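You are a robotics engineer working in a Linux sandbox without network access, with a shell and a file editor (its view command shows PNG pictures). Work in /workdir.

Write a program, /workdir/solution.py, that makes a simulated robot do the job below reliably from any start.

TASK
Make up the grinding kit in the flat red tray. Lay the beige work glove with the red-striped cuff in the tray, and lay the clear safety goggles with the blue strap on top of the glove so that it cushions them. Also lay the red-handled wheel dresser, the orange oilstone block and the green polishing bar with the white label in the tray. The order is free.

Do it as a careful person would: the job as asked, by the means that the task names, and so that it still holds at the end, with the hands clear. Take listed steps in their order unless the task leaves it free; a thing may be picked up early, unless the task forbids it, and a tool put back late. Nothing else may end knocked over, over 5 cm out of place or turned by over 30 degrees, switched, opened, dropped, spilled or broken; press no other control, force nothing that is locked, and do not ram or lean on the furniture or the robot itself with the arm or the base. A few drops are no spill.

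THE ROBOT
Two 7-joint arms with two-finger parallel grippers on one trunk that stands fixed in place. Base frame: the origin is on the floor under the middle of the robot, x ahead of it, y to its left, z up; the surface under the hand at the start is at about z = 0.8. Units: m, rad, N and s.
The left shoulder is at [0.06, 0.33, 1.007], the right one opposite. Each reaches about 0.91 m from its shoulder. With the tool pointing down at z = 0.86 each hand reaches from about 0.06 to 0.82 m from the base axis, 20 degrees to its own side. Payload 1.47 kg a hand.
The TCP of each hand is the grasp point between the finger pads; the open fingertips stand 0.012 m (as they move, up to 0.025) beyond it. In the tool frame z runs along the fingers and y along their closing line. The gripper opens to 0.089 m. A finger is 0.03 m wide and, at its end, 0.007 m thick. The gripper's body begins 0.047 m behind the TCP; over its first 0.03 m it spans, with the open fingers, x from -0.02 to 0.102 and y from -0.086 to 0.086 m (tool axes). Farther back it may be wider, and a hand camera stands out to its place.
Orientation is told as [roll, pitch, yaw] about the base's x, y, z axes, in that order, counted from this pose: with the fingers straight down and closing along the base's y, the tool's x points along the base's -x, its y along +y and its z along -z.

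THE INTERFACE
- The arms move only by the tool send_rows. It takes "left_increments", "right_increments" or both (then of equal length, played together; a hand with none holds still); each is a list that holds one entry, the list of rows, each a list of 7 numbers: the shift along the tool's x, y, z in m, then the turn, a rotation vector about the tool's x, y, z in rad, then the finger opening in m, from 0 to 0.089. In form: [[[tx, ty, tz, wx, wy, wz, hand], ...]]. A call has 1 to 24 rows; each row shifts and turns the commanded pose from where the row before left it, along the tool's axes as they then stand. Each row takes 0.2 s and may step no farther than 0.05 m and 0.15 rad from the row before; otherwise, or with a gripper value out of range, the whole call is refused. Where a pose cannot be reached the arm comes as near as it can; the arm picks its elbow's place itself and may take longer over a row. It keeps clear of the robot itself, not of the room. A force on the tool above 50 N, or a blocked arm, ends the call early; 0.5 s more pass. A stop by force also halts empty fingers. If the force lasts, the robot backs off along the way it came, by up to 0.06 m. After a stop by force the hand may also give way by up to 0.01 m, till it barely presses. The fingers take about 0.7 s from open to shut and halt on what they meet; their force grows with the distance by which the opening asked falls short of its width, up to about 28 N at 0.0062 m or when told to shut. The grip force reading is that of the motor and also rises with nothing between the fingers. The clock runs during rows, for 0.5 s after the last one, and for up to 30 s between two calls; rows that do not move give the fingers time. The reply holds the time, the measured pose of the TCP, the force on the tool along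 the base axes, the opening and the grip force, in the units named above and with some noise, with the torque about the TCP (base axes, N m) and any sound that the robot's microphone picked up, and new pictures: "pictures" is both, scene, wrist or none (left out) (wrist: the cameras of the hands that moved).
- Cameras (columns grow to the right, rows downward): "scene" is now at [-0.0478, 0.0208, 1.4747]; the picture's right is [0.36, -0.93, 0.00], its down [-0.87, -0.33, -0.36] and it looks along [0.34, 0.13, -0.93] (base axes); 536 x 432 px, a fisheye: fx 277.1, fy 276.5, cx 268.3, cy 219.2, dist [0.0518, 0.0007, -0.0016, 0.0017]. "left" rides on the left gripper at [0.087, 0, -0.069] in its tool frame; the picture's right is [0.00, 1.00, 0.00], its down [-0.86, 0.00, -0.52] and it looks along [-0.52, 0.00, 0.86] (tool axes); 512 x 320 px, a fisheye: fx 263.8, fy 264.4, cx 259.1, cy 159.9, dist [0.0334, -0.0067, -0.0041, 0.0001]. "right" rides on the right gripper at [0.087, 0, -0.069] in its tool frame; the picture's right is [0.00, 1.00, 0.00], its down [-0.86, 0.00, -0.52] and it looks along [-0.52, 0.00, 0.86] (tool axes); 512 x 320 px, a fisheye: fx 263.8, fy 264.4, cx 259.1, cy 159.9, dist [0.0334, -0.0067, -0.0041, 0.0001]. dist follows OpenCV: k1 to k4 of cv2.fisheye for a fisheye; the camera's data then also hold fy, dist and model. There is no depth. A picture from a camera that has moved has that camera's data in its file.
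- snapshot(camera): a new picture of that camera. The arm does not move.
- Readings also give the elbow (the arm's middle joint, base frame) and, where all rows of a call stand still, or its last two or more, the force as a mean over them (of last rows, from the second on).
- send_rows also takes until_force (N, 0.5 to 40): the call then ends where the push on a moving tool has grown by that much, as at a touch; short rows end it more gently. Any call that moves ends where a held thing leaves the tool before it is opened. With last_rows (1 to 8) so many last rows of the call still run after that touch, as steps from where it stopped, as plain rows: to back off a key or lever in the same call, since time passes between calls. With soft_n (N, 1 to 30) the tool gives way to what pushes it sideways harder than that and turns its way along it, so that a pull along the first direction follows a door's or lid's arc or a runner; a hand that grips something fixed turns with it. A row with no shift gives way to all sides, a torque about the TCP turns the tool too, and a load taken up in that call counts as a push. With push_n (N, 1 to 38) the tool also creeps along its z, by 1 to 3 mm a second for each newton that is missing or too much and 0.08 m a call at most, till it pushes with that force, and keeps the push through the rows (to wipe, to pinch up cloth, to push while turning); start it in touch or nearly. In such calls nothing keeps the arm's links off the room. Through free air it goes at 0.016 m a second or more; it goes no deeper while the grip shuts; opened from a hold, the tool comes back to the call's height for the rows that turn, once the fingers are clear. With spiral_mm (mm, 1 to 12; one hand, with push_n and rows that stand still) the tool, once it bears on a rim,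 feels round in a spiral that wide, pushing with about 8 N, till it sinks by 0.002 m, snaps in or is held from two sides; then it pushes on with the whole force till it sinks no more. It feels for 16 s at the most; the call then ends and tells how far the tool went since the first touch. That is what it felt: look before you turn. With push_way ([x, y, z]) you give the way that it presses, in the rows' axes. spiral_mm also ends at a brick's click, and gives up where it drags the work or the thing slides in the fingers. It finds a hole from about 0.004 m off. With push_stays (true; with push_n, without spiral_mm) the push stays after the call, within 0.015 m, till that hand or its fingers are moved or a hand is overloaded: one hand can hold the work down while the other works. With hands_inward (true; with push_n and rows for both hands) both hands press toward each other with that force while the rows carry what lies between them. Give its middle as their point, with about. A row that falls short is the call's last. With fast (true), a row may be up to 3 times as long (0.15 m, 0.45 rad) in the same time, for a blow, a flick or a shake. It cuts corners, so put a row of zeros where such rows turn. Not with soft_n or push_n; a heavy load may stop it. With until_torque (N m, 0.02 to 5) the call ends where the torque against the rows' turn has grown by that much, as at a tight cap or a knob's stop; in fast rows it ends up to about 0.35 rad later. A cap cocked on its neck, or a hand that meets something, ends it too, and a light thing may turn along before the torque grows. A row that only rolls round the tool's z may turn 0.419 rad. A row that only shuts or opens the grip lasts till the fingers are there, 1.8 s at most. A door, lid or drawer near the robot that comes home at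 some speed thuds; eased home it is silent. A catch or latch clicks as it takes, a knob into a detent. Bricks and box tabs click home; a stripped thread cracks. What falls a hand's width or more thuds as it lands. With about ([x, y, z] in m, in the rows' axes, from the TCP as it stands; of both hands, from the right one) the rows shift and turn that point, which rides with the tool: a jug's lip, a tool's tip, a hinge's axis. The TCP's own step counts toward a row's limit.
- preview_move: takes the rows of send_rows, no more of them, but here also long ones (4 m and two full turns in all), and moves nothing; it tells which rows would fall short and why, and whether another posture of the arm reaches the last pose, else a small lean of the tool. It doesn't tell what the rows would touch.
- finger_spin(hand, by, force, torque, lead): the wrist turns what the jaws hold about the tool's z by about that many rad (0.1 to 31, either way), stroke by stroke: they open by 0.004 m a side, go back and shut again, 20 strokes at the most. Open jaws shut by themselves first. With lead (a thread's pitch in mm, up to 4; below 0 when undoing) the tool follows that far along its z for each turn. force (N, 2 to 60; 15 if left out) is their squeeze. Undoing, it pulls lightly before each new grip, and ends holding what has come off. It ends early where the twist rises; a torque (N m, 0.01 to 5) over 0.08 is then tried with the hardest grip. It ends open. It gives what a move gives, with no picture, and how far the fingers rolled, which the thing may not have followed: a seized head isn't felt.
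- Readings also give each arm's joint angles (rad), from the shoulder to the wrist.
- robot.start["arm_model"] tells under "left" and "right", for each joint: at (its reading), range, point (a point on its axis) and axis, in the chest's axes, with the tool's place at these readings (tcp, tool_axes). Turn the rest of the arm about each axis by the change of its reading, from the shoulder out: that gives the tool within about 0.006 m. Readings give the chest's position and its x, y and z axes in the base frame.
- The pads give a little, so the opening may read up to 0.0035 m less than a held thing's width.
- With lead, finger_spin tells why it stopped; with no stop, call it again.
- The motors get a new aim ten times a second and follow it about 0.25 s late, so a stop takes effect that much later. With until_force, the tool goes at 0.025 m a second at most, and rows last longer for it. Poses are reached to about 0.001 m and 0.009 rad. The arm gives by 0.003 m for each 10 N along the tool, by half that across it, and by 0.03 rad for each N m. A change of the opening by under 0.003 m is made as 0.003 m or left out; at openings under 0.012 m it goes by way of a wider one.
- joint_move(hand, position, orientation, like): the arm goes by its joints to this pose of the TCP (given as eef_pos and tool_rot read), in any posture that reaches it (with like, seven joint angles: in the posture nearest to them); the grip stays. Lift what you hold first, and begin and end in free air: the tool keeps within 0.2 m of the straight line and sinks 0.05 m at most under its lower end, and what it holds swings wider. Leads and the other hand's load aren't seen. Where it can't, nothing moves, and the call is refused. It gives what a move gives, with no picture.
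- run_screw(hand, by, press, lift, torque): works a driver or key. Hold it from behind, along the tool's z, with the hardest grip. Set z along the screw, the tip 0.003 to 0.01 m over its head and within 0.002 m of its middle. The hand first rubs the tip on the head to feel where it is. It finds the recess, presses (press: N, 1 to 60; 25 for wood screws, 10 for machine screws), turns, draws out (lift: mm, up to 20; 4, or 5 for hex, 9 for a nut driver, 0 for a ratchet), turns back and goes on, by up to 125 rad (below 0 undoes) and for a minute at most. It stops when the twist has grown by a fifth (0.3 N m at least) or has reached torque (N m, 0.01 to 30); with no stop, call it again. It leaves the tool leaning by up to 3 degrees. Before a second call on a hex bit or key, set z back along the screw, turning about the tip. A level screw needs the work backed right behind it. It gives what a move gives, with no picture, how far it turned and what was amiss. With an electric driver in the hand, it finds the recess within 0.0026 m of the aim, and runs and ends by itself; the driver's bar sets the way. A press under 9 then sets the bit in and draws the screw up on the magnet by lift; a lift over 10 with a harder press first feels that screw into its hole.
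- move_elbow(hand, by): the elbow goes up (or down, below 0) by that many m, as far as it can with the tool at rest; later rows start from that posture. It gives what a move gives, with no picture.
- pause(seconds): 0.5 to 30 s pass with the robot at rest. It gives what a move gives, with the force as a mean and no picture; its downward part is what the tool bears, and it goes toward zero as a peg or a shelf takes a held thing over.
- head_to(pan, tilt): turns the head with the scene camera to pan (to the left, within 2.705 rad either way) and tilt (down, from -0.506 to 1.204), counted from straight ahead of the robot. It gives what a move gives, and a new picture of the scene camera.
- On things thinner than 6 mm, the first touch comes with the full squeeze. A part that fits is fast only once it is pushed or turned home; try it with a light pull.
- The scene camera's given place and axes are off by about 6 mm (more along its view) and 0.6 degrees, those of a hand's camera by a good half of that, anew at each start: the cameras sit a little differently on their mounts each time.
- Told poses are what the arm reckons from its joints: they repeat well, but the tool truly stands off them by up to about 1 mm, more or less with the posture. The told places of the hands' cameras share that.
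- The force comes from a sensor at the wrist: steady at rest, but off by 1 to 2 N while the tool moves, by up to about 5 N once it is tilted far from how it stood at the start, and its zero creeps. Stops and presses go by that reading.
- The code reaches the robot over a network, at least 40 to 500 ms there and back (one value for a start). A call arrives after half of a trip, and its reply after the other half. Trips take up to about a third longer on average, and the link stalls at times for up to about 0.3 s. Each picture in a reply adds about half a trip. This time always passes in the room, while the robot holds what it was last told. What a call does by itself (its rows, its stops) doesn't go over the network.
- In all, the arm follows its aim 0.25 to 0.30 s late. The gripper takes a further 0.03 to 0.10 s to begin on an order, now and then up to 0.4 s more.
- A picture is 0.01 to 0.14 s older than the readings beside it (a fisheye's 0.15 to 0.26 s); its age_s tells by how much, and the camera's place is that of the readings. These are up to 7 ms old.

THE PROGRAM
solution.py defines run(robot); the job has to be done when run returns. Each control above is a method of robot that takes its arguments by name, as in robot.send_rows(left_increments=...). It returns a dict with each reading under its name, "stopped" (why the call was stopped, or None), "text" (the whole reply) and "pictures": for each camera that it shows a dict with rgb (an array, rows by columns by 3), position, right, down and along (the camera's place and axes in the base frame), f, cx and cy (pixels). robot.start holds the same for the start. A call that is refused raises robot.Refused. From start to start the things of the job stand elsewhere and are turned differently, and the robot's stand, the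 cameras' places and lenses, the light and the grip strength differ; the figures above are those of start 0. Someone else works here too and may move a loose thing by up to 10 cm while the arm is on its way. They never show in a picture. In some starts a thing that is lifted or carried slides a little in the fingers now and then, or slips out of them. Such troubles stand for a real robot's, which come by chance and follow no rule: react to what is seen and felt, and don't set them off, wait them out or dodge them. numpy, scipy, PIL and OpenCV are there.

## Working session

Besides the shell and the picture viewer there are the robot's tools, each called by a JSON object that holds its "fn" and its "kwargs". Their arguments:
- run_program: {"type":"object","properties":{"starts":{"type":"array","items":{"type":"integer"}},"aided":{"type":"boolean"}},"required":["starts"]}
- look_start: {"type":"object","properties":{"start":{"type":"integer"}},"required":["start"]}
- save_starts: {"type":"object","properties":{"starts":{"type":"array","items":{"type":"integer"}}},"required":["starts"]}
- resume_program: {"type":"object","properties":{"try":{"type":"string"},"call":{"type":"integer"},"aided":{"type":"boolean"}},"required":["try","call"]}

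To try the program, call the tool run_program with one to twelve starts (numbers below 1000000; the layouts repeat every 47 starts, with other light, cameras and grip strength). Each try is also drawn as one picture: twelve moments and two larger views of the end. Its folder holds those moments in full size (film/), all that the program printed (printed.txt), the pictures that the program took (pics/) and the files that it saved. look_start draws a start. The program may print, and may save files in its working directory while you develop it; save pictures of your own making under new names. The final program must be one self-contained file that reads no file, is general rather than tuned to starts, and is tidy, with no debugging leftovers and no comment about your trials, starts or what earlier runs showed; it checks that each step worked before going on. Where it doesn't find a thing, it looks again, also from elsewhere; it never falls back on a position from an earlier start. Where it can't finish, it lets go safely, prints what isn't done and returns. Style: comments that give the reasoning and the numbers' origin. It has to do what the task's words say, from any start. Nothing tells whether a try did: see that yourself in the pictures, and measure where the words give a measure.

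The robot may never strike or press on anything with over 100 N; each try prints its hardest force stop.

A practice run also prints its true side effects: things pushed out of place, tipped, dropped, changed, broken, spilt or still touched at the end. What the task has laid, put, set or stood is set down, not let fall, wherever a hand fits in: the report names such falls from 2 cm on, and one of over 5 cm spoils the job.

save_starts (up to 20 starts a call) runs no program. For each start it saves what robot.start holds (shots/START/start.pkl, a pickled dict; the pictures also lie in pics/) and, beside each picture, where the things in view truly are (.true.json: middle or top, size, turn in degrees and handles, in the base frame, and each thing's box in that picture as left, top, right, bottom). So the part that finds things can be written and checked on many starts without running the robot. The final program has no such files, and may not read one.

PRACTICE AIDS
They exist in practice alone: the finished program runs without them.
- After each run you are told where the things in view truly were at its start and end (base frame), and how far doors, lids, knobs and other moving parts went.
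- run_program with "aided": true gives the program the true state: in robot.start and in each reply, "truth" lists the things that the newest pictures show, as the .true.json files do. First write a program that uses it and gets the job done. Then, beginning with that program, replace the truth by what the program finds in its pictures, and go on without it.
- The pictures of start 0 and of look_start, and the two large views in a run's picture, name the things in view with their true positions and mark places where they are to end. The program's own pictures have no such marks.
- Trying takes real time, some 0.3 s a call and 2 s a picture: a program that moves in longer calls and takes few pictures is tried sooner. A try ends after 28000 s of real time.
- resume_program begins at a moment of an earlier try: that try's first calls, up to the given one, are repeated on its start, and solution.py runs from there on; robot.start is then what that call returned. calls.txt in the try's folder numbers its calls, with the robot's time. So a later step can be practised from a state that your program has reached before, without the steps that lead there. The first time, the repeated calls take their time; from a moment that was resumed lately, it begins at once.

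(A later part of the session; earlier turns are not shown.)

```bash
cd /workdir; cat dev/src/c_plan.py
```

```text
# ------------------------------------------------------------ grips and plans

# What the pads close on: its middle in the thing's own axes, its thickness, and
# the height down to which the fingertips go.  The goggles are taken by the frame,
# one finger inside the strap and above the nose piece.
Hold = namedtuple('Hold', 'middle width floor')
HOLD = {
    'bar': Hold((0, 0, 0.016), 0.035, 0.004),
    'stone': Hold((0, 0, 0.011), 0.040, 0.003),
    'dresser': Hold((0.012, 0, 0.012), 0.023, 0.003),
    'goggles': Hold((0, -0.055, 0.062), 0.046, 0.029),
    'glove': Hold((0.095, -0.030, 0.0255), 0.030, 0.003),   # the inner pad's spot, see pinching
}
PITCHES = (0, 0.15, 0.3, 0.45, 0.6)
# Rolling lifts one finger, so the lower the thing, the less it may roll.
ROLL_LIMIT = {'bar': 0.34, 'stone': 0.18, 'dresser': 0.18, 'goggles': 0.3}
CARRY = 0.045       # loads travel this high: over the 25 mm rim, and a slip is no long fall
EASE = 0.007        # each finger backs off this far to let go between other things

GLOVE_SLANT = 0.15
GLOVE_SAG = 0.070   # how far the pinched glove's loose side hangs down when it is lifted
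# Let down out of a pinch, the glove unfolds and ends a little off: the hand aims this far off.
GLOVE_AIM = Place(0.022, 0.017, 0.2, 0)
PRESS_OPENING = 0.07    # two fingertips this far apart can both push and turn the glove

# pick: the tool's pose in the thing's own axes; hold: the same for setting it down;
# spot: where it goes, in the axes of the tray (goggles: of the glove); steps: see pinching.
Plan = namedtuple('Plan', 'cost hand opening pick hold spot steps', defaults=(None,))


def hover_height(name):
    """How far over its grip a hand has its fingertips 18 mm clear of the thing."""
    return SIZE[name][2] + 0.018 - HOLD[name].floor


def grip_pose(hold, axes, opening, shift=0.0):
    """The tool aimed at the hold's middle (plus a shift along u), its lowest tip at the floor."""
    tips = np.vstack([finger_points(w)[:12] for w in (opening, hold.width)])
    lowest = (axes[..., 2, :] @ tips.T).min(-1)
    depth = (hold.floor - hold.middle[2] - lowest) / axes[..., 2, 2]
    return hold.middle + np.multiply.outer(shift, EX) + depth[..., None] * axes[..., 2], axes


def best_picks(name, hand, places):
    """The cheapest way to pick a thing up, for each camera side, pitch and grip point.

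    These stay the same till it is set down.  For the farthest spots a tool is held
    30 mm off its middle.  Far things that lie across the arm also need some roll,
    or jaws that come askew and turn the thing as they shut.
    """
    hold, obstacles = HOLD[name], blocks(places, [name])
    rolls = ROLL_LIMIT[name] * np.linspace(-1, 1, 5)
    skews = (0, -0.2, 0.2, -0.4, 0.4) if name in TOOLS else (0,)
    leans = [(pitch, 0) for pitch in PITCHES] + [(PITCHES[-1], 0.03)] * (name in TOOLS)
    towards, pitches, shifts = np.array([(side, pitch, -back * np.cos(side)) for side in (0, np.pi)
                                         for pitch, back in leans]).T[..., None]
    best = [Plan(np.inf, hand, 0, None, None, None)] * len(towards)
    for skew, slack in itertools.product(skews, (0.03, 0.018)):
        opening = min(WIDEST, hold.width / np.cos(skew) + 0.045 * abs(np.tan(skew)) + slack)
        picks = grip_pose(hold, tool_axes(towards + skew, pitches, rolls), opening, shifts)
        poses = pose_at(places[name], picks)
        costs = (np.maximum(effort(hand, poses, opening, obstacles),
                            effort(hand, raised(poses, hover_height(name)), opening, obstacles))
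                 + 3 * pitches ** 2 + 2 * (rolls / ROLL_LIMIT[name]) ** 2 + 80 * abs(shifts)
                 + 5 * abs(skew) + 1.0 * (slack < 0.02))
        for i, j in enumerate(costs.argmin(1)):
            if costs[i, j] < best[i].cost:
                level = tool_axes(towards[i, 0], pitches[i, 0], rolls[j] / 2)
                best[i] = Plan(costs[i, j], hand, opening, (picks[0][i, j], picks[1][i, j]),
                               grip_pose(hold, level, hold.width, shifts[i, 0]), None)
    return [plan for plan in best if plan.cost < NEVER]


def poses_over(under, spots, hold):
    """Tool poses in the base frame that bring a held thing to each of many spots."""
    turns = rot(UP, spots[:, 2])
    return pose_at(under, (spots[:, [0, 1, 3]] + turns @ hold[0], turns @ hold[1]))


def turning(hand, a, b):
    """A small cost for twisting the wrist between two poses."""
    return 0.3 * abs(posture(hand, a)[3] - posture(hand, b)[3])


def footprints(name, spots):
    """Half sizes, along the tray's axes, of a tool at the spots and of the fingers on it."""
    halves = np.array([np.array(SIZE[name][:2]) / 2, [0.05, HOLD[name].width / 2 + EASE + 0.011]])
    across = abs(np.sin(spots[:, 2])) > 0.5
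    return np.where(across[:, None, None], halves[:, ::-1], halves)


def tool_options(name, hands, places):
    """All spots in the tray that a tool can be brought to: spots, costs and plans."""
    tray = places['tray']
    grid = itertools.product(np.arange(-0.18, 0.181, 0.012), np.arange(-0.108, 0.109, 0.009),
                             np.arange(4) * np.pi / 2, [TRAY_FLOOR - BENCH])
    spots = np.array(list(grid))
    wall_gap = (TRAY_ROOM - abs(spots[:, :2]) - footprints(name, spots).max(1)).min(1)
    spots, wall_gap = spots[wall_gap > 0.003], wall_gap[wall_gap > 0.003]
    plans = [plan for hand in hands for plan in best_picks(name, hand, places)]
    if not plans:
        return spots[:0], np.zeros(0), []
    costs = []
    for plan in plans:
        poses = raised(poses_over(tray, spots, plan.hold), CARRY)
        costs.append(plan.cost + strain(plan.hand, poses)
                     + turning(plan.hand, pose_at(places[name], plan.pick), poses))
    which, costs = np.argmin(costs, 0), np.min(costs, 0) + crowding(wall_gap)
    # A tool fills the same room end for end: keep the cheaper way round.
    order = np.argsort(costs)
    rooms = np.round(np.c_[spots[order, :2], abs(np.sin(spots[order, 2]))], 4) + 0.0
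    keep = order[np.unique(rooms, axis=0, return_index=True)[1]]
    keep = keep[costs[keep] < NEVER]
    return spots[keep], costs[keep], [plans[i] for i in which[keep]]


def share_out(options, places, waiting):
    """Spots for up to three tools together: the whole cost, and each one's plan.

    options: tool_options by name.  waiting: what will have left its present place.
    """
    obstacles = blocks(places, ['tray', *waiting])
    short = {}
    for name, (spots, costs, plans) in options.items():
        fingers = finger_points(HOLD[name].width + 2 * EASE)[12:18] * [3, 1, 0]
        points = np.vstack([outline(name), fingers])
        points = carried(points, poses_over(places['tray'], spots, (np.zeros(3), np.eye(3))))
        costs = costs + crowding(clearance(points, obstacles))
        # The cheapest spot of each 24 x 18 mm cell keeps the joint search small.
        order = np.argsort(costs)
        cells = np.c_[np.floor(spots[order, :2] / [0.024, 0.018] + 0.25),
                      abs(np.sin(spots[order, 2])) > 0.5]
        keep = order[np.sort(np.unique(cells, axis=0, return_index=True)[1])][:160]
        keep = keep[costs[keep] < NEVER]
        if len(keep):
            short[name] = spots[keep], costs[keep], [plans[i] for i in keep]
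    names = list(short)
    total = np.zeros([len(short[name][0]) for name in names], np.float32)

    def spread(values, *axes):
        return values.reshape([n if i in axes else 1 for i, n in enumerate(total.shape)])

    for i, name in enumerate(names):
        total += spread(short[name][1], i)
    for (i, a), (j, b) in itertools.combinations(enumerate(names), 2):
        offset = abs(short[a][0][:, None, :2] - short[b][0][None, :, :2])
        size_a, size_b = footprints(a, short[a][0]), footprints(b, short[b][0])
        gaps = [(offset - size_a[:, None, m] - size_b[None, :, n]).max(-1)
                for m, n in ((0, 0), (0, 1), (1, 0))]   # both are never held at once
        total += spread(crowding(np.min(gaps, 0)), i, j)
    best = np.unravel_index(total.argmin(), total.shape)
    chosen = {name: short[name][2][k]._replace(spot=Place(*short[name][0][k]))
              for name, k in zip(names, best)}
    return float(total[best]) + NEVER * (len(options) - len(names)), chosen


def plan_tool(name, hands, places, waiting):
    """A plan for one tool that leaves room for the others that are still waiting."""
    options = {tool: tool_options(tool, HANDS, places) for tool in waiting
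               if tool in TOOLS and tool in places}
    options[name] = tool_options(name, hands, places)
    cost, chosen = share_out(options, places, [name, *waiting])
    if cost >= NEVER:
        cost, chosen = share_out({name: options[name]}, places, [name])
    return chosen.get(name)


def plan_goggles(hands, places):
    """The goggles go on the glove's middle, best with strap and frame along its length."""
    yaws = np.arange(24) * np.pi / 12
    spots = np.array([(u - 0.012 * np.sin(yaw) * abs(np.cos(yaw)), 0.012 * np.cos(yaw) ** 3, yaw,
                       SIZE['glove'][2]) for u in (0, -0.025, 0.025) for yaw in yaws])
    obstacles, best = blocks(places, ['goggles']), None
    for plan in [plan for hand in hands for plan in best_picks('goggles', hand, places)]:
        poses = poses_over(places['glove'], spots, plan.hold)
        costs = (plan.cost + effort(plan.hand, raised(poses, 0.04), plan.opening, obstacles)
                 + turning(plan.hand, pose_at(places['goggles'], plan.pick), poses)
                 + 2 * np.cos(spots[:, 2]) ** 2 + 40 * abs(spots[:, 0]))
        if costs.min() < (best.cost if best else NEVER):
            best = plan._replace(cost=costs.min(), spot=Place(*spots[costs.argmin()]))
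    return best


def pinching(towards, pitch, shift=0.0):
    """How the fingers pinch the glove up: (position, axes, opening) steps in its own axes.

    The glove is a flat slab, too wide for the jaws, that bends along two lines 27 mm
    to each side of its middle.  Only at its fingers' end can one pad stand beside the
    edge while the other rests on top, beyond both lines.  That pad stays; the outer
    one slides towards it along the bench and raises the glove into a ridge.
    """
    inner, _, floor = HOLD['glove']
    corner = 0.015 * abs(np.sin(pitch)) * UP    # a pitched fingertip stands on one corner
    steps = []
    for opening in np.arange(WIDEST, 0.05, -0.004):
        lean = rot(UP, -GLOVE_SLANT) @ rot(EX, -np.arcsin((inner[2] - floor) / opening))
        axes = lean @ tool_axes(towards, pitch)
        position = inner + shift * EX + corner + opening / 2 * lean[:, 1] - overhang(opening) * axes[:, 2]
        steps.append((position, axes, opening))
    return steps


def draping(hold):
    """Tool poses, in the axes of the glove as aimed, that let the hanging glove down flat.

    Its loose side lands first, on edge; the hand then draws away from it while it
    sinks, so that this side trails behind and is not folded under.
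    """
    slope = np.array([0, -0.08, GLOVE_SAG - 0.01])
    return [(hold[0] + offset, hold[1]) for offset in (slope + CARRY * UP, slope, 0 * slope)]


def wall_gaps(name, spots):
    """How far inside the tray's walls a thing lies at each of many spots."""
    points = outline(name) @ np.swapaxes(rot(UP, spots[:, 2]), 1, 2)
    return (TRAY_ROOM - abs(points[..., :2] + spots[:, None, :2])).min((1, 2))


def plan_glove(hands, places):
    """How to pinch the glove and where to let it down: well inside, as it lands inexactly."""
    glove, tray, obstacles = places['glove'], places['tray'], blocks(places, ['glove'])
    grid = itertools.product((0, -0.025, 0.025, -0.045, 0.045), (0, -0.02, 0.02), (0, np.pi),
                             (0, -0.2, 0.2, -0.4, 0.4))
    spots = np.array([(u, v, end + skew, TRAY_FLOOR - BENCH) for u, v, end, skew in grid])
    aims = np.array([place_on(Place(*spot), GLOVE_AIM) for spot in spots])
    # The loose side lands 115 mm to the side of the aim.
    landing = np.array([to_base(Place(*aim), [(-0.135, -0.115, 0), (0.11, -0.115, 0)]) for aim in aims])
    fit = (2 * penalty(wall_gaps('glove', spots), 0.04, -0.005)
           + penalty((TRAY_ROOM - abs(landing[..., :2])).min((1, 2)), 0.02, -0.04)
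           + 2 * abs(np.sin(spots[:, 2])))
    best = None
    # With the camera over the glove (towards = pi) the pads get little of it if they pitch.
    for hand, (towards, pitch) in itertools.product(hands, [(0, 0), (0, 0.15), (np.pi, 0), (np.pi, 0.15)]):
        steps = pinching(towards, pitch)
        pick = steps[0][0] + rot(UP, -GLOVE_SLANT) @ (0.026 * EY), steps[0][1]        # 10 mm clear of the thumb's flank
        last = pose_at(glove, steps[-1])
        picking = max(effort(hand, pose_at(glove, pick), WIDEST, obstacles),
                      effort(hand, pose_at(glove, raised(pick, hover_height('glove'))), WIDEST, obstacles),
                      effort(hand, last, steps[-1][2], obstacles),
                      effort(hand, raised(last, GLOVE_SAG + CARRY), 0.03, obstacles))
        # For a far tray the hand may lean further, or let the cuff touch down first.
        for lean, dip in itertools.product((0, 0.2), (0, 0.2)):
            axes = rot(EX, -lean) @ rot(EY, -dip) @ steps[-1][1]
            hold = steps[-1][0] + overhang(0.03) * (steps[-1][1] - axes)[:, 2], axes
            way = [poses_over(tray, aims, pose) for pose in draping(hold)]
            costs = (picking + np.max([effort(hand, poses, 0.05, obstacles) for poses in way], 0)
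                     + fit + turning(hand, last, way[0])
                     + 10 * pitch ** 2 + 5 * lean + 8 * dip + 0.5 * (towards > 0))
            if costs.min() < (best.cost if best else NEVER):
                best = Plan(costs.min(), hand, WIDEST, pick, hold, Place(*spots[costs.argmin()]), steps)
    return best


def plan_slide(places, target):
    """How two fingertips, pressed on the glove, can slide it to a place: cost, hand and pose."""
    top, obstacles = SIZE['glove'][2], blocks(places, ['glove'])
    towards, pitches, shifts = np.array(list(itertools.product(
        np.arange(16) * np.pi / 8, PITCHES, (0, -0.03, 0.03)))).T
    presses = grip_pose(Hold((-0.015, 0, top), PRESS_OPENING, top), tool_axes(towards, pitches),
                        PRESS_OPENING, shifts)
    best = NEVER, None, None
    for hand in HANDS:
        start, end = pose_at(places['glove'], presses), pose_at(target, presses)
        costs = (np.max([effort(hand, poses, PRESS_OPENING, obstacles)
                         for poses in (start, raised(start, 0.03), end, raised(end, 0.03))], 0)
                 + turning(hand, start, end) + 3 * pitches ** 2 + 30 * abs(shifts)
                 + 0.5 * np.cos(towards) ** 2 + 1.5 * (hand == 'right'))    # the left is at hand
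        if costs.min() < best[0]:
            best = costs.min(), hand, (presses[0][costs.argmin()], presses[1][costs.argmin()])
    return best


def plan_arranging(places, waiting):
    """Where to slide the glove so that the other things find room; None if it may stay."""
    tray, glove = places['tray'], places['glove']
    tools = [name for name in waiting if name in TOOLS and name in places]
    options = {name: tool_options(name, HANDS, places) for name in tools}

    def cramp(place):
        layout = {**places, 'glove': place}
        goggles = plan_goggles(HANDS, layout) if 'goggles' in waiting and 'goggles' in places else None
        return min(share_out(options, layout, tools)[0], 100) + (goggles.cost if goggles else 50)

    here = Place(*to_own(tray, [glove.x, glove.y, 0])[:2], wrap(glove.yaw - tray.yaw), 0)
    inside = wall_gaps('glove', np.array([here]))[0] > 0.003
    best, best_cost = None, cramp(glove) - 4 if inside else np.inf      # sliding has to pay
    corner = TRAY_ROOM - np.array(SIZE['glove'][:2]) / 2 - 0.016
    for u, v in itertools.product((-corner[0], 0, corner[0]), (-corner[1], 0, corner[1])):
        spot = Place(u, v, np.pi * (abs(here.yaw) > np.pi / 2), TRAY_FLOOR - BENCH)
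        target = place_on(tray, spot)
        cost, hand, press = plan_slide(places, target)
        if clearance(to_base(target, outline('glove')), blocks(places, ['tray', 'glove', 'goggles'])) < 0:
            continue
        cost += cramp(target) + 20 * apart(glove, target)
        if hand and cost < best_cost:
            best, best_cost = Plan(cost, hand, PRESS_OPENING, press, press, spot), cost
    return best
```

```bash
cd /workdir; cat dev/src/d_job.py
```

```text
# --------------------------------------------------------------------- the job

# Parked out to the sides, the arms hide nothing of the bench from the head camera.
PARKING = {'left': np.array([0.17, 0.62, 1.12]), 'right': np.array([0.17, -0.62, 1.12])}
ELBOW_UP = [-1.2, -0.5, 0.0, 2.2, 0.0, 1.4, 0.0]    # joint angles near that pose, for both arms
TOUCH = 3.0         # N; a moving tool's force reading is off by up to 2 N
VIEW_DISTANCE = {'tray': 0.42, 'glove': 0.34, 'goggles': 0.28}      # 0.24 for the tools
DRAPE_FORCE = 10
ATTEMPTS = 5        # for each thing


class Job:
    def __init__(self, robot):
        self.robot = robot
        self.readings = dict(robot.start)
        self.opening = dict.fromkeys(HANDS, WIDEST)     # as last asked for
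        self.parked = set()
        self.mounts = {}        # each hand camera's error, see mount_error
        self.places = {}        # where each thing was last seen
        self.doubts = {}        # how far off each place that was seen may be
        self.laid = set()       # what has been set down gently and not dropped since

    # ---- moving

    def call(self, control, **arguments):
        reply = getattr(self.robot, control)(**arguments)
        self.readings.update(reply)
        return reply

    def pose(self, hand):
        turn = Rotation.from_euler('xyz', self.readings[hand + '_tool_rot']).as_matrix()
        return np.array(self.readings[hand + '_eef_pos']), turn @ ZERO_TURN

    def width(self, hand):
        return self.readings[hand + '_width']

    def play(self, hand, poses, **options):
        """One call through (position, axes, opening) steps; gives why it stopped, or None."""
        rows = [[*(a[1].T @ (b[0] - a[0])), *Rotation.from_matrix(a[1].T @ b[1]).as_rotvec(),
                 min(b[2], WIDEST)] for a, b in zip(poses, poses[1:])]
        self.opening[hand] = rows[-1][6]
        self.parked.discard(hand)
        rows = np.array(rows).tolist()
        return self.call('send_rows', **{hand + '_increments': [rows]}, **options)['stopped']

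    def follow(self, hand, poses, step=0.045, opening=None, **options):
        """Move through the poses, by at most `step` a row; gives why it stopped, or None."""
        opening = self.opening[hand] if opening is None else opening
        steps = []
        for a, b in zip([self.pose(hand), *poses], poses):
            angle = Rotation.from_matrix(a[1].T @ b[1]).magnitude()
            count = int(max(np.linalg.norm(b[0] - a[0]) / step, angle / 0.135)) + 1
            steps += zip(*between(a, b, np.arange(1, count + 1) / count), [opening] * count)
        for first in range(0, len(steps), 24):
            # Later calls go on from the commanded pose, which the step before names.
            before = steps[first - 1] if first else self.pose(hand)
            stopped = self.play(hand, [before, *steps[first:first + 24]], **options)
            if stopped:
                return stopped
        return None

    def reach(self, hand, poses, **options):
        """Follow an empty hand's way to its end.

        Coming off a thing that the fingers only touched stops a call as if it had been lost.
        """
        for _ in range(3):
            stopped = self.follow(hand, poses, **options)
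            if not stopped or 'left the tool' not in stopped:
                break
            here = self.pose(hand)[0]
            poses = poses[int(np.argmin([np.linalg.norm(p[0] - here) for p in poses])):]
        if stopped or np.linalg.norm(self.pose(hand)[0] - poses[-1][0]) > 0.012:
            raise Setback(f'the {hand} hand did not get where it was sent ({stopped})')

    def press_along(self, hand, goal, force, rows):
        """Move level to a pose's place and heading, pressing downwards all the way."""
        start = self.pose(hand)
        shares = np.r_[np.zeros(5), np.linspace(0, 1, rows + 1)]    # the push builds up first
        way = between(start, (goal[0] * [1, 1, 0] + start[0] * UP, goal[1]), shares)
        self.play(hand, [(*pose, self.opening[hand]) for pose in zip(*way)],
                  push_n=force, push_way=(-UP @ start[1]).tolist())

    def set_fingers(self, hand, opening):
        here = self.pose(hand)
        self.play(hand, [here, (*here, opening)])

    def travel(self, hand, goal, opening=WIDEST):
        """Bring an empty hand to a pose, past all the things."""
        widest = max(opening, self.opening[hand])
        way, _ = route(hand, self.pose(hand), goal, widest, blocks(self.places))
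        self.reach(hand, way, opening=opening)

    def lower(self, hand, goal, beyond=0.0):
        """Go to a pose and on downwards till a touch; gives how far above the pose it ended."""
        for _ in range(3):
            stopped = self.follow(hand, [raised(goal, -beyond)], step=0.005, until_force=TOUCH)
            if not stopped or 'left the tool' not in stopped:
                break
        return self.pose(hand)[0][2] - goal[0][2]

    def rise(self, hand, by):
        """Draw an empty hand up out of the things, and back a little where it is stretched."""
        position, axes = self.pose(hand)
        back = unit((SHOULDER[hand] - position) * [1, 1, 0])
        excess = max(0.0, posture(hand, (position + by * UP, axes))[1] - 0.64)
        self.reach(hand, [(position + by * UP + excess * back, axes)], step=0.02)

    def park(self, hand):
        """Take an arm aside, and give it a posture with room in every joint."""
        if hand in self.parked:
            return
        goal = PARKING[hand], tool_axes(heading(PARKING[hand] - SHOULDER[hand]))
        turn = Rotation.from_matrix(goal[1] @ ZERO_TURN).as_euler('xyz')
        for near in (self.pose(hand)[0][2] < 1.0, True):    # from low down a joint move may sink into things
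            if near:
                self.travel(hand, goal)
            with contextlib.suppress(self.robot.Refused):
                self.call('joint_move', hand=hand, position=goal[0].tolist(),
                          orientation=turn.tolist(), like=ELBOW_UP)
                break
        self.parked.add(hand)

    # ---- looking

    def photograph(self, hand):
        self.call('pause', seconds=0.5)     # a picture is up to 0.26 s old: let the arm settle
        camera = self.call('snapshot', camera=hand)['pictures'][hand]
        points = finger_points(self.width(hand))
        fingers = [carried(points[side * points[:, 1] > 0], self.pose(hand)) for side in (-1, 1)]
        return Picture(camera, self.mounts.get(hand), fingers)

    def note(self, picture, names=tuple(SIZE)):
        """Bring the places up to date; gives the names of what the picture shows.

        A look from afar does not overrule a closer one, unless the thing has plainly moved.
        """
        seen = set()
        for name in names:
            sighting, old = picture.find(name, self.places), self.places.get(name)
            if sighting:
                seen.add(name)
                if (sighting.doubt < max(0.008, 1.3 * self.doubts.get(old, 1))
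                        or apart(old, sighting.place) > 3 * sighting.doubt):
                    self.places[name], self.doubts[sighting.place] = sighting.place, sighting.doubt
        return seen

    def survey(self):
        for hand in HANDS:
            self.park(hand)
        self.call('head_to', pan=0.2, tilt=0.85)    # this takes in the whole bench
        self.call('pause', seconds=0.5)
        self.note(Picture(self.call('snapshot', camera='scene')['pictures']['scene']))

    def view(self, hand, place, distance, towards=None):
        """A hand camera's picture of a place; towards: a heading for the hand's camera side."""
        self.park(other(hand))
        axes = tool_axes(heading(self.pose(hand)[1][:, 0]) if towards is None else towards)
        target = to_base(place, 0.012 * UP)
        self.travel(hand, lookout(hand, target, axes, distance, blocks(self.places)))
        return self.photograph(hand)

    def locate(self, name):
        """A thing's place.  If unknown, it is looked for from the head, then from each hand."""
        if name not in self.places:
            self.survey()
        for x, y in ((0.6, 0.0), (0.7, 0.45), (0.4, 0.4), (0.7, -0.35), (0.4, -0.3)):
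            if name not in self.places:
                self.note(self.view(HANDS[y < 0], Place(x, y, 0, BENCH), 0.45))
        if name not in self.places:
            raise Setback(f'the {name} is not to be seen')
        return self.places[name]

    def inspect(self, hand, name, towards=None):
        """Measure a thing from close by; gives the names of all that the picture showed."""
        for _ in range(3):
            place = self.locate(name)
            seen = self.note(self.view(hand, place, VIEW_DISTANCE.get(name, 0.24), towards))
            if name not in seen:
                del self.places[name]
            elif np.hypot(self.places[name].x - place.x, self.places[name].y - place.y) < 0.05:
                return seen
        raise Setback(f'the {name} is not to be seen from close by')

    def calibrate(self, hand):
        """Find a hand camera's error, which is 5 mm at the bench, from three looks at the tray."""
        for _ in range(2):
            tray = self.locate('tray')
            outwards = heading(to_base(tray, 0 * UP) - SHOULDER[hand])
            pictures = [self.view(hand, tray, VIEW_DISTANCE['tray'], outwards + turn)
                        for turn in (1.5, 0, -1.5)]
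            trays = [picture.find('tray', self.places) for picture in pictures]
            if all(trays) and all(apart(t.place, trays[1].place) < 0.03 for t in trays):    # it lay still
                self.mounts[hand] = mount_error(pictures, trays[1].place)
            for picture in pictures:
                self.note(picture)
            if hand in self.mounts:
                return

    # ---- one thing

    def in_place(self, name):
        """Whether a thing, as last seen, lies where the task wants it."""
        under = 'glove' if name == 'goggles' else 'tray'
        if not (name in self.laid and name in self.places and under in self.places):
            return False
        place = self.places[name]
        if name == 'goggles':       # the frame and the strap's back both stand on the glove
            feet = to_own(self.places['glove'], to_base(place, [(0, -0.045, 0), (0, 0.04, 0)]))
            return self.in_place('glove') and (abs(feet[:, :2]) < [0.115, 0.062]).all()
        points = to_base(place, outline(name))
        inside = (abs(to_own(self.places['tray'], points)[:, :2]) < TRAY_ROOM + 0.003).all()
        others = blocks(self.places, ['tray', 'goggles', name] if name in TOOLS else SIZE)
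        return inside and clearance(points, others) > -0.008

    def waiting(self, name):
        """What else is still to be laid."""
        return [thing for thing in ORDER if thing != name and not self.in_place(thing)]

    def plan(self, name, hands=HANDS):
        self.locate(name)
        self.locate('glove' if name == 'goggles' else 'tray')
        if name == 'glove':
            return plan_glove(hands, self.places)
        if name == 'goggles':
            return plan_goggles(hands, self.places)
        return plan_tool(name, hands, self.places, self.waiting(name))

    def approach(self, name):
        """Measure a thing, plan, and bring the open hand over it.

        Someone may move the thing meanwhile, so a last look has to show it still there.
        That look is too close to measure by; if it is in doubt, the thing is measured anew.
        """
        plan, before = self.plan(name), None
        for _ in range(4):
            if plan:
                self.inspect(plan.hand, name, heading(pose_at(self.places[name], plan.pick)[1][:, 0]))
            else:
                self.inspect(nearer_hand(self.places[name]), name)
            plan, place = self.plan(name), self.places[name]
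            if plan is None:
                raise Setback(f'there is no way to grip the {name} and set it down')
            self.park(other(plan.hand))
            self.travel(plan.hand, raised(pose_at(place, plan.pick), hover_height(name)), plan.opening)
            sighting = self.photograph(plan.hand).find(name, self.places)
            if any(witness and apart(witness, place) < 0.012
                   for witness in (sighting and sighting.place, before)):
                return plan
            before = place
        raise Setback(f'the {name} does not stay where it was seen')

    def holds(self, hand, name):
        """Whether the fingers stand about as far apart as the thing is thick."""
        return -0.012 < self.width(hand) - HOLD[name].width < 0.022

    def descend(self, name, plan, beyond=0.0):
        """Sink the open fingers to their first pose at a thing; gives how far above it they ended."""
        hand, pose = plan.hand, pose_at(self.places[name], plan.pick)
        above = pose[0] * [1, 1, 0] + self.pose(hand)[0] * UP, pose[1]
        if np.linalg.norm(above[0] - self.pose(hand)[0]) > 0.004:
            self.reach(hand, [above])
        short = self.lower(hand, pose, beyond)
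        if short > 0.007:
            raise Setback(f'the fingers met something above the {name}')
        return short

    def grip(self, name, hand):
        self.laid.discard(name)
        self.set_fingers(hand, 0.0)
        if not self.holds(hand, name):
            raise Setback(f'the fingers did not close on the {name}')

    def haul(self, name, hand, poses, **options):
        """Move a held thing; gives why the move stopped, or None."""
        stopped = self.follow(hand, poses, **options)
        if not self.holds(hand, name):
            self.places[name] = Place(*self.pose(hand)[0][:2], 0, BENCH)    # to be looked for here
            raise Setback(f'the {name} slipped out of the fingers')
        return stopped

    def carry(self, name, hand, goal, load):
        """Carry a held thing to a pose.  load: its points, measured from the TCP.

        A thing may slide down in the fingers, which shows in their opening, and it
        would then drag along whatever it meets.  So the way is gone in short
        stretches, by touch near other things, and higher after any sign of a slide.
        """
        obstacles, first = blocks(self.places, [name]), self.pose(hand)

        def load_at(pose):
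            return load @ rot(UP, heading(pose[1][:, 0]) - heading(first[1][:, 0])).T

        for higher in (0.0, 0.02, 0.04):
            start, width = raised(self.pose(hand), min(higher, 0.02)), self.width(hand)
            way, _ = route(hand, start, raised(goal, higher), width, obstacles, load_at(start))
            near = [clearance(pose[0] + load_at(pose) - CARRY * UP, obstacles) < 0.03 for pose in way]
            for i in range(0, len(way), 3):
                options = {'until_force': TOUCH} if any(near[i:i + 3]) else {}
                stopped = self.haul(name, hand, way[i:i + 3], step=0.032, **options)
                if stopped or (higher < 0.04 and abs(self.width(hand) - width) > 0.0012):
                    break
            else:
                return
        raise Setback(f'the way with the {name} is barred')

    def move_thing(self, name, plan):
        """Take a tool or the goggles to the planned spot and set it down by touch."""
        hand, place = plan.hand, self.places[name]
        self.descend(name, plan)
        self.grip(name, hand)
        load = to_base(place, outline(name)) - self.pose(hand)[0]
        del self.places[name]
        self.haul(name, hand, [raised(self.pose(hand), CARRY)], step=0.012)
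        target = place_on(self.places['glove' if name == 'goggles' else 'tray'], plan.spot)
        goal = pose_at(target, plan.hold)
        self.carry(name, hand, raised(goal, BENCH + CARRY - target.z), load)
        self.lower(hand, goal, beyond=0.004)
        held = self.holds(hand, name)
        self.set_fingers(hand, min(WIDEST, max(self.width(hand), HOLD[name].width) + 2 * EASE))
        self.places[name] = target
        self.rise(hand, hover_height(name))
        if not held:
            raise Setback(f'the {name} slipped out as it was set down')

    def pinch_glove(self, plan):
        """Come down astride the glove's edge, push up to it, and pinch the glove into a ridge."""
        hand, glove = plan.hand, self.places['glove']
        clear = self.descend('glove', plan, beyond=0.008) + 0.003
        self.laid.discard('glove')
        self.reach(hand, [raised(pose_at(glove, pose), clear) for pose in (plan.pick, plan.steps[0])],
                   step=0.004)
        # 8 N keeps the glove under the inner fingertip; four still rows let that push build up.
        steps = plan.steps
        for _ in range(3):
            if len(steps) > 2:
                self.play(hand, [steps[0]] * 4 + steps, push_n=8)
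                steps = [step for step in steps if step[2] < self.width(hand) + 0.002]
        self.grip('glove', hand)

    def move_glove(self, plan):
        """Lift the glove by a pinch and drape it over the planned spot."""
        hand, glove = plan.hand, self.places['glove']
        self.pinch_glove(plan)
        # It hangs narrower than it lay, and may swing its cuff by 10 degrees.
        hanging = outline('glove') * [1, 0.9, 0] - 0.005 * EY - GLOVE_SAG * UP
        load = to_base(glove, hanging) - self.pose(hand)[0]
        del self.places['glove']
        self.haul('glove', hand, [raised(self.pose(hand), GLOVE_SAG + CARRY)], step=0.012)
        target = place_on(self.places['tray'], plan.spot)
        above, landed, down = (pose_at(place_on(target, GLOVE_AIM), pose) for pose in draping(plan.hold))
        self.carry('glove', hand, above, load)
        self.haul('glove', hand, [landed], step=0.01, until_force=TOUCH)
        self.press_along(hand, down, DRAPE_FORCE, 19)
        self.lower(hand, down)
        held = self.holds(hand, 'glove')
        self.set_fingers(hand, 0.07)
        self.places['glove'] = target
        self.rise(hand, 0.08)
        if not held:
            raise Setback('the glove slipped out as it was laid down')

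    def slide_glove(self, plan):
        """Press two fingertips on the glove and slide it over the tray's floor."""
        hand, target = plan.hand, place_on(self.places['tray'], plan.spot)
        start, end = pose_at(self.places['glove'], plan.pick), pose_at(target, plan.pick)
        self.park(other(hand))
        self.travel(hand, raised(start, 0.04), plan.opening)
        self.lower(hand, start, beyond=0.005)
        # 6 N is four times the glove's weight, which is enough for the pads to take it along.
        self.press_along(hand, end, 6, int(np.clip(apart(self.places['glove'], target) / 0.006, 4, 19)))
        self.places['glove'] = target
        self.rise(hand, 0.04)

    def arrange_glove(self):
        """Slide the glove aside till it lies wholly inside and leaves room for the rest."""
        for _ in range(3):
            if 'glove' not in self.places:
                return
            plan = plan_arranging(self.places, self.waiting('glove'))
            if plan is None:
                return
            self.slide_glove(plan)
            self.inspect(plan.hand, 'tray')

    def put(self, name):
        """One attempt at one thing, ending with a look at how it lies."""
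        plan = self.approach(name)
        if name == 'glove':
            self.move_glove(plan)
        else:
            self.move_thing(name, plan)
        self.laid.add(name)
        if name not in self.inspect(plan.hand, 'tray'):
            self.inspect(plan.hand, name)
        if name == 'glove':
            self.arrange_glove()

    def let_go(self):
        """After a setback: set down whatever a hand still holds, and get the hands clear."""
        for hand in set(HANDS) - self.parked:
            position, axes = self.pose(hand)
            if self.opening[hand] == 0 and self.width(hand) > 0.008:
                self.lower(hand, (position * [1, 1, 0] + (BENCH + 0.027) * UP, axes))
            if self.opening[hand] == 0:
                self.set_fingers(hand, min(WIDEST, self.width(hand) + 2 * EASE))
            for _ in range(3):
                if self.pose(hand)[0][2] < BENCH + 0.1:
                    position, axes = self.pose(hand)
                    self.follow(hand, [(position * [1, 1, 0] + (BENCH + 0.11) * UP, axes)], step=0.02)

    def work(self):
        """Do what is not done yet, till all is done or the attempts are used up."""
        self.survey()
        for hand in ('right', 'left'):
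            self.calibrate(hand)
        attempts = dict.fromkeys(ORDER, ATTEMPTS)
        while True:
            due = [name for name in ORDER if attempts[name] and not self.in_place(name)
                   and (name != 'goggles' or self.in_place('glove'))]
            if not due:
                return
            attempts[due[0]] -= 1
            try:
                self.put(due[0])
            except (Setback, self.robot.Refused) as setback:
                print(f'{due[0]}: {setback}')
                self.let_go()


def run(robot):
    job = Job(robot)
    job.work()
    for hand in HANDS:
        job.park(hand)
    missing = [name for name in ORDER if not job.in_place(name)]
    print('Not done: ' + ', '.join(missing) if missing else 'The kit is made up.')
```

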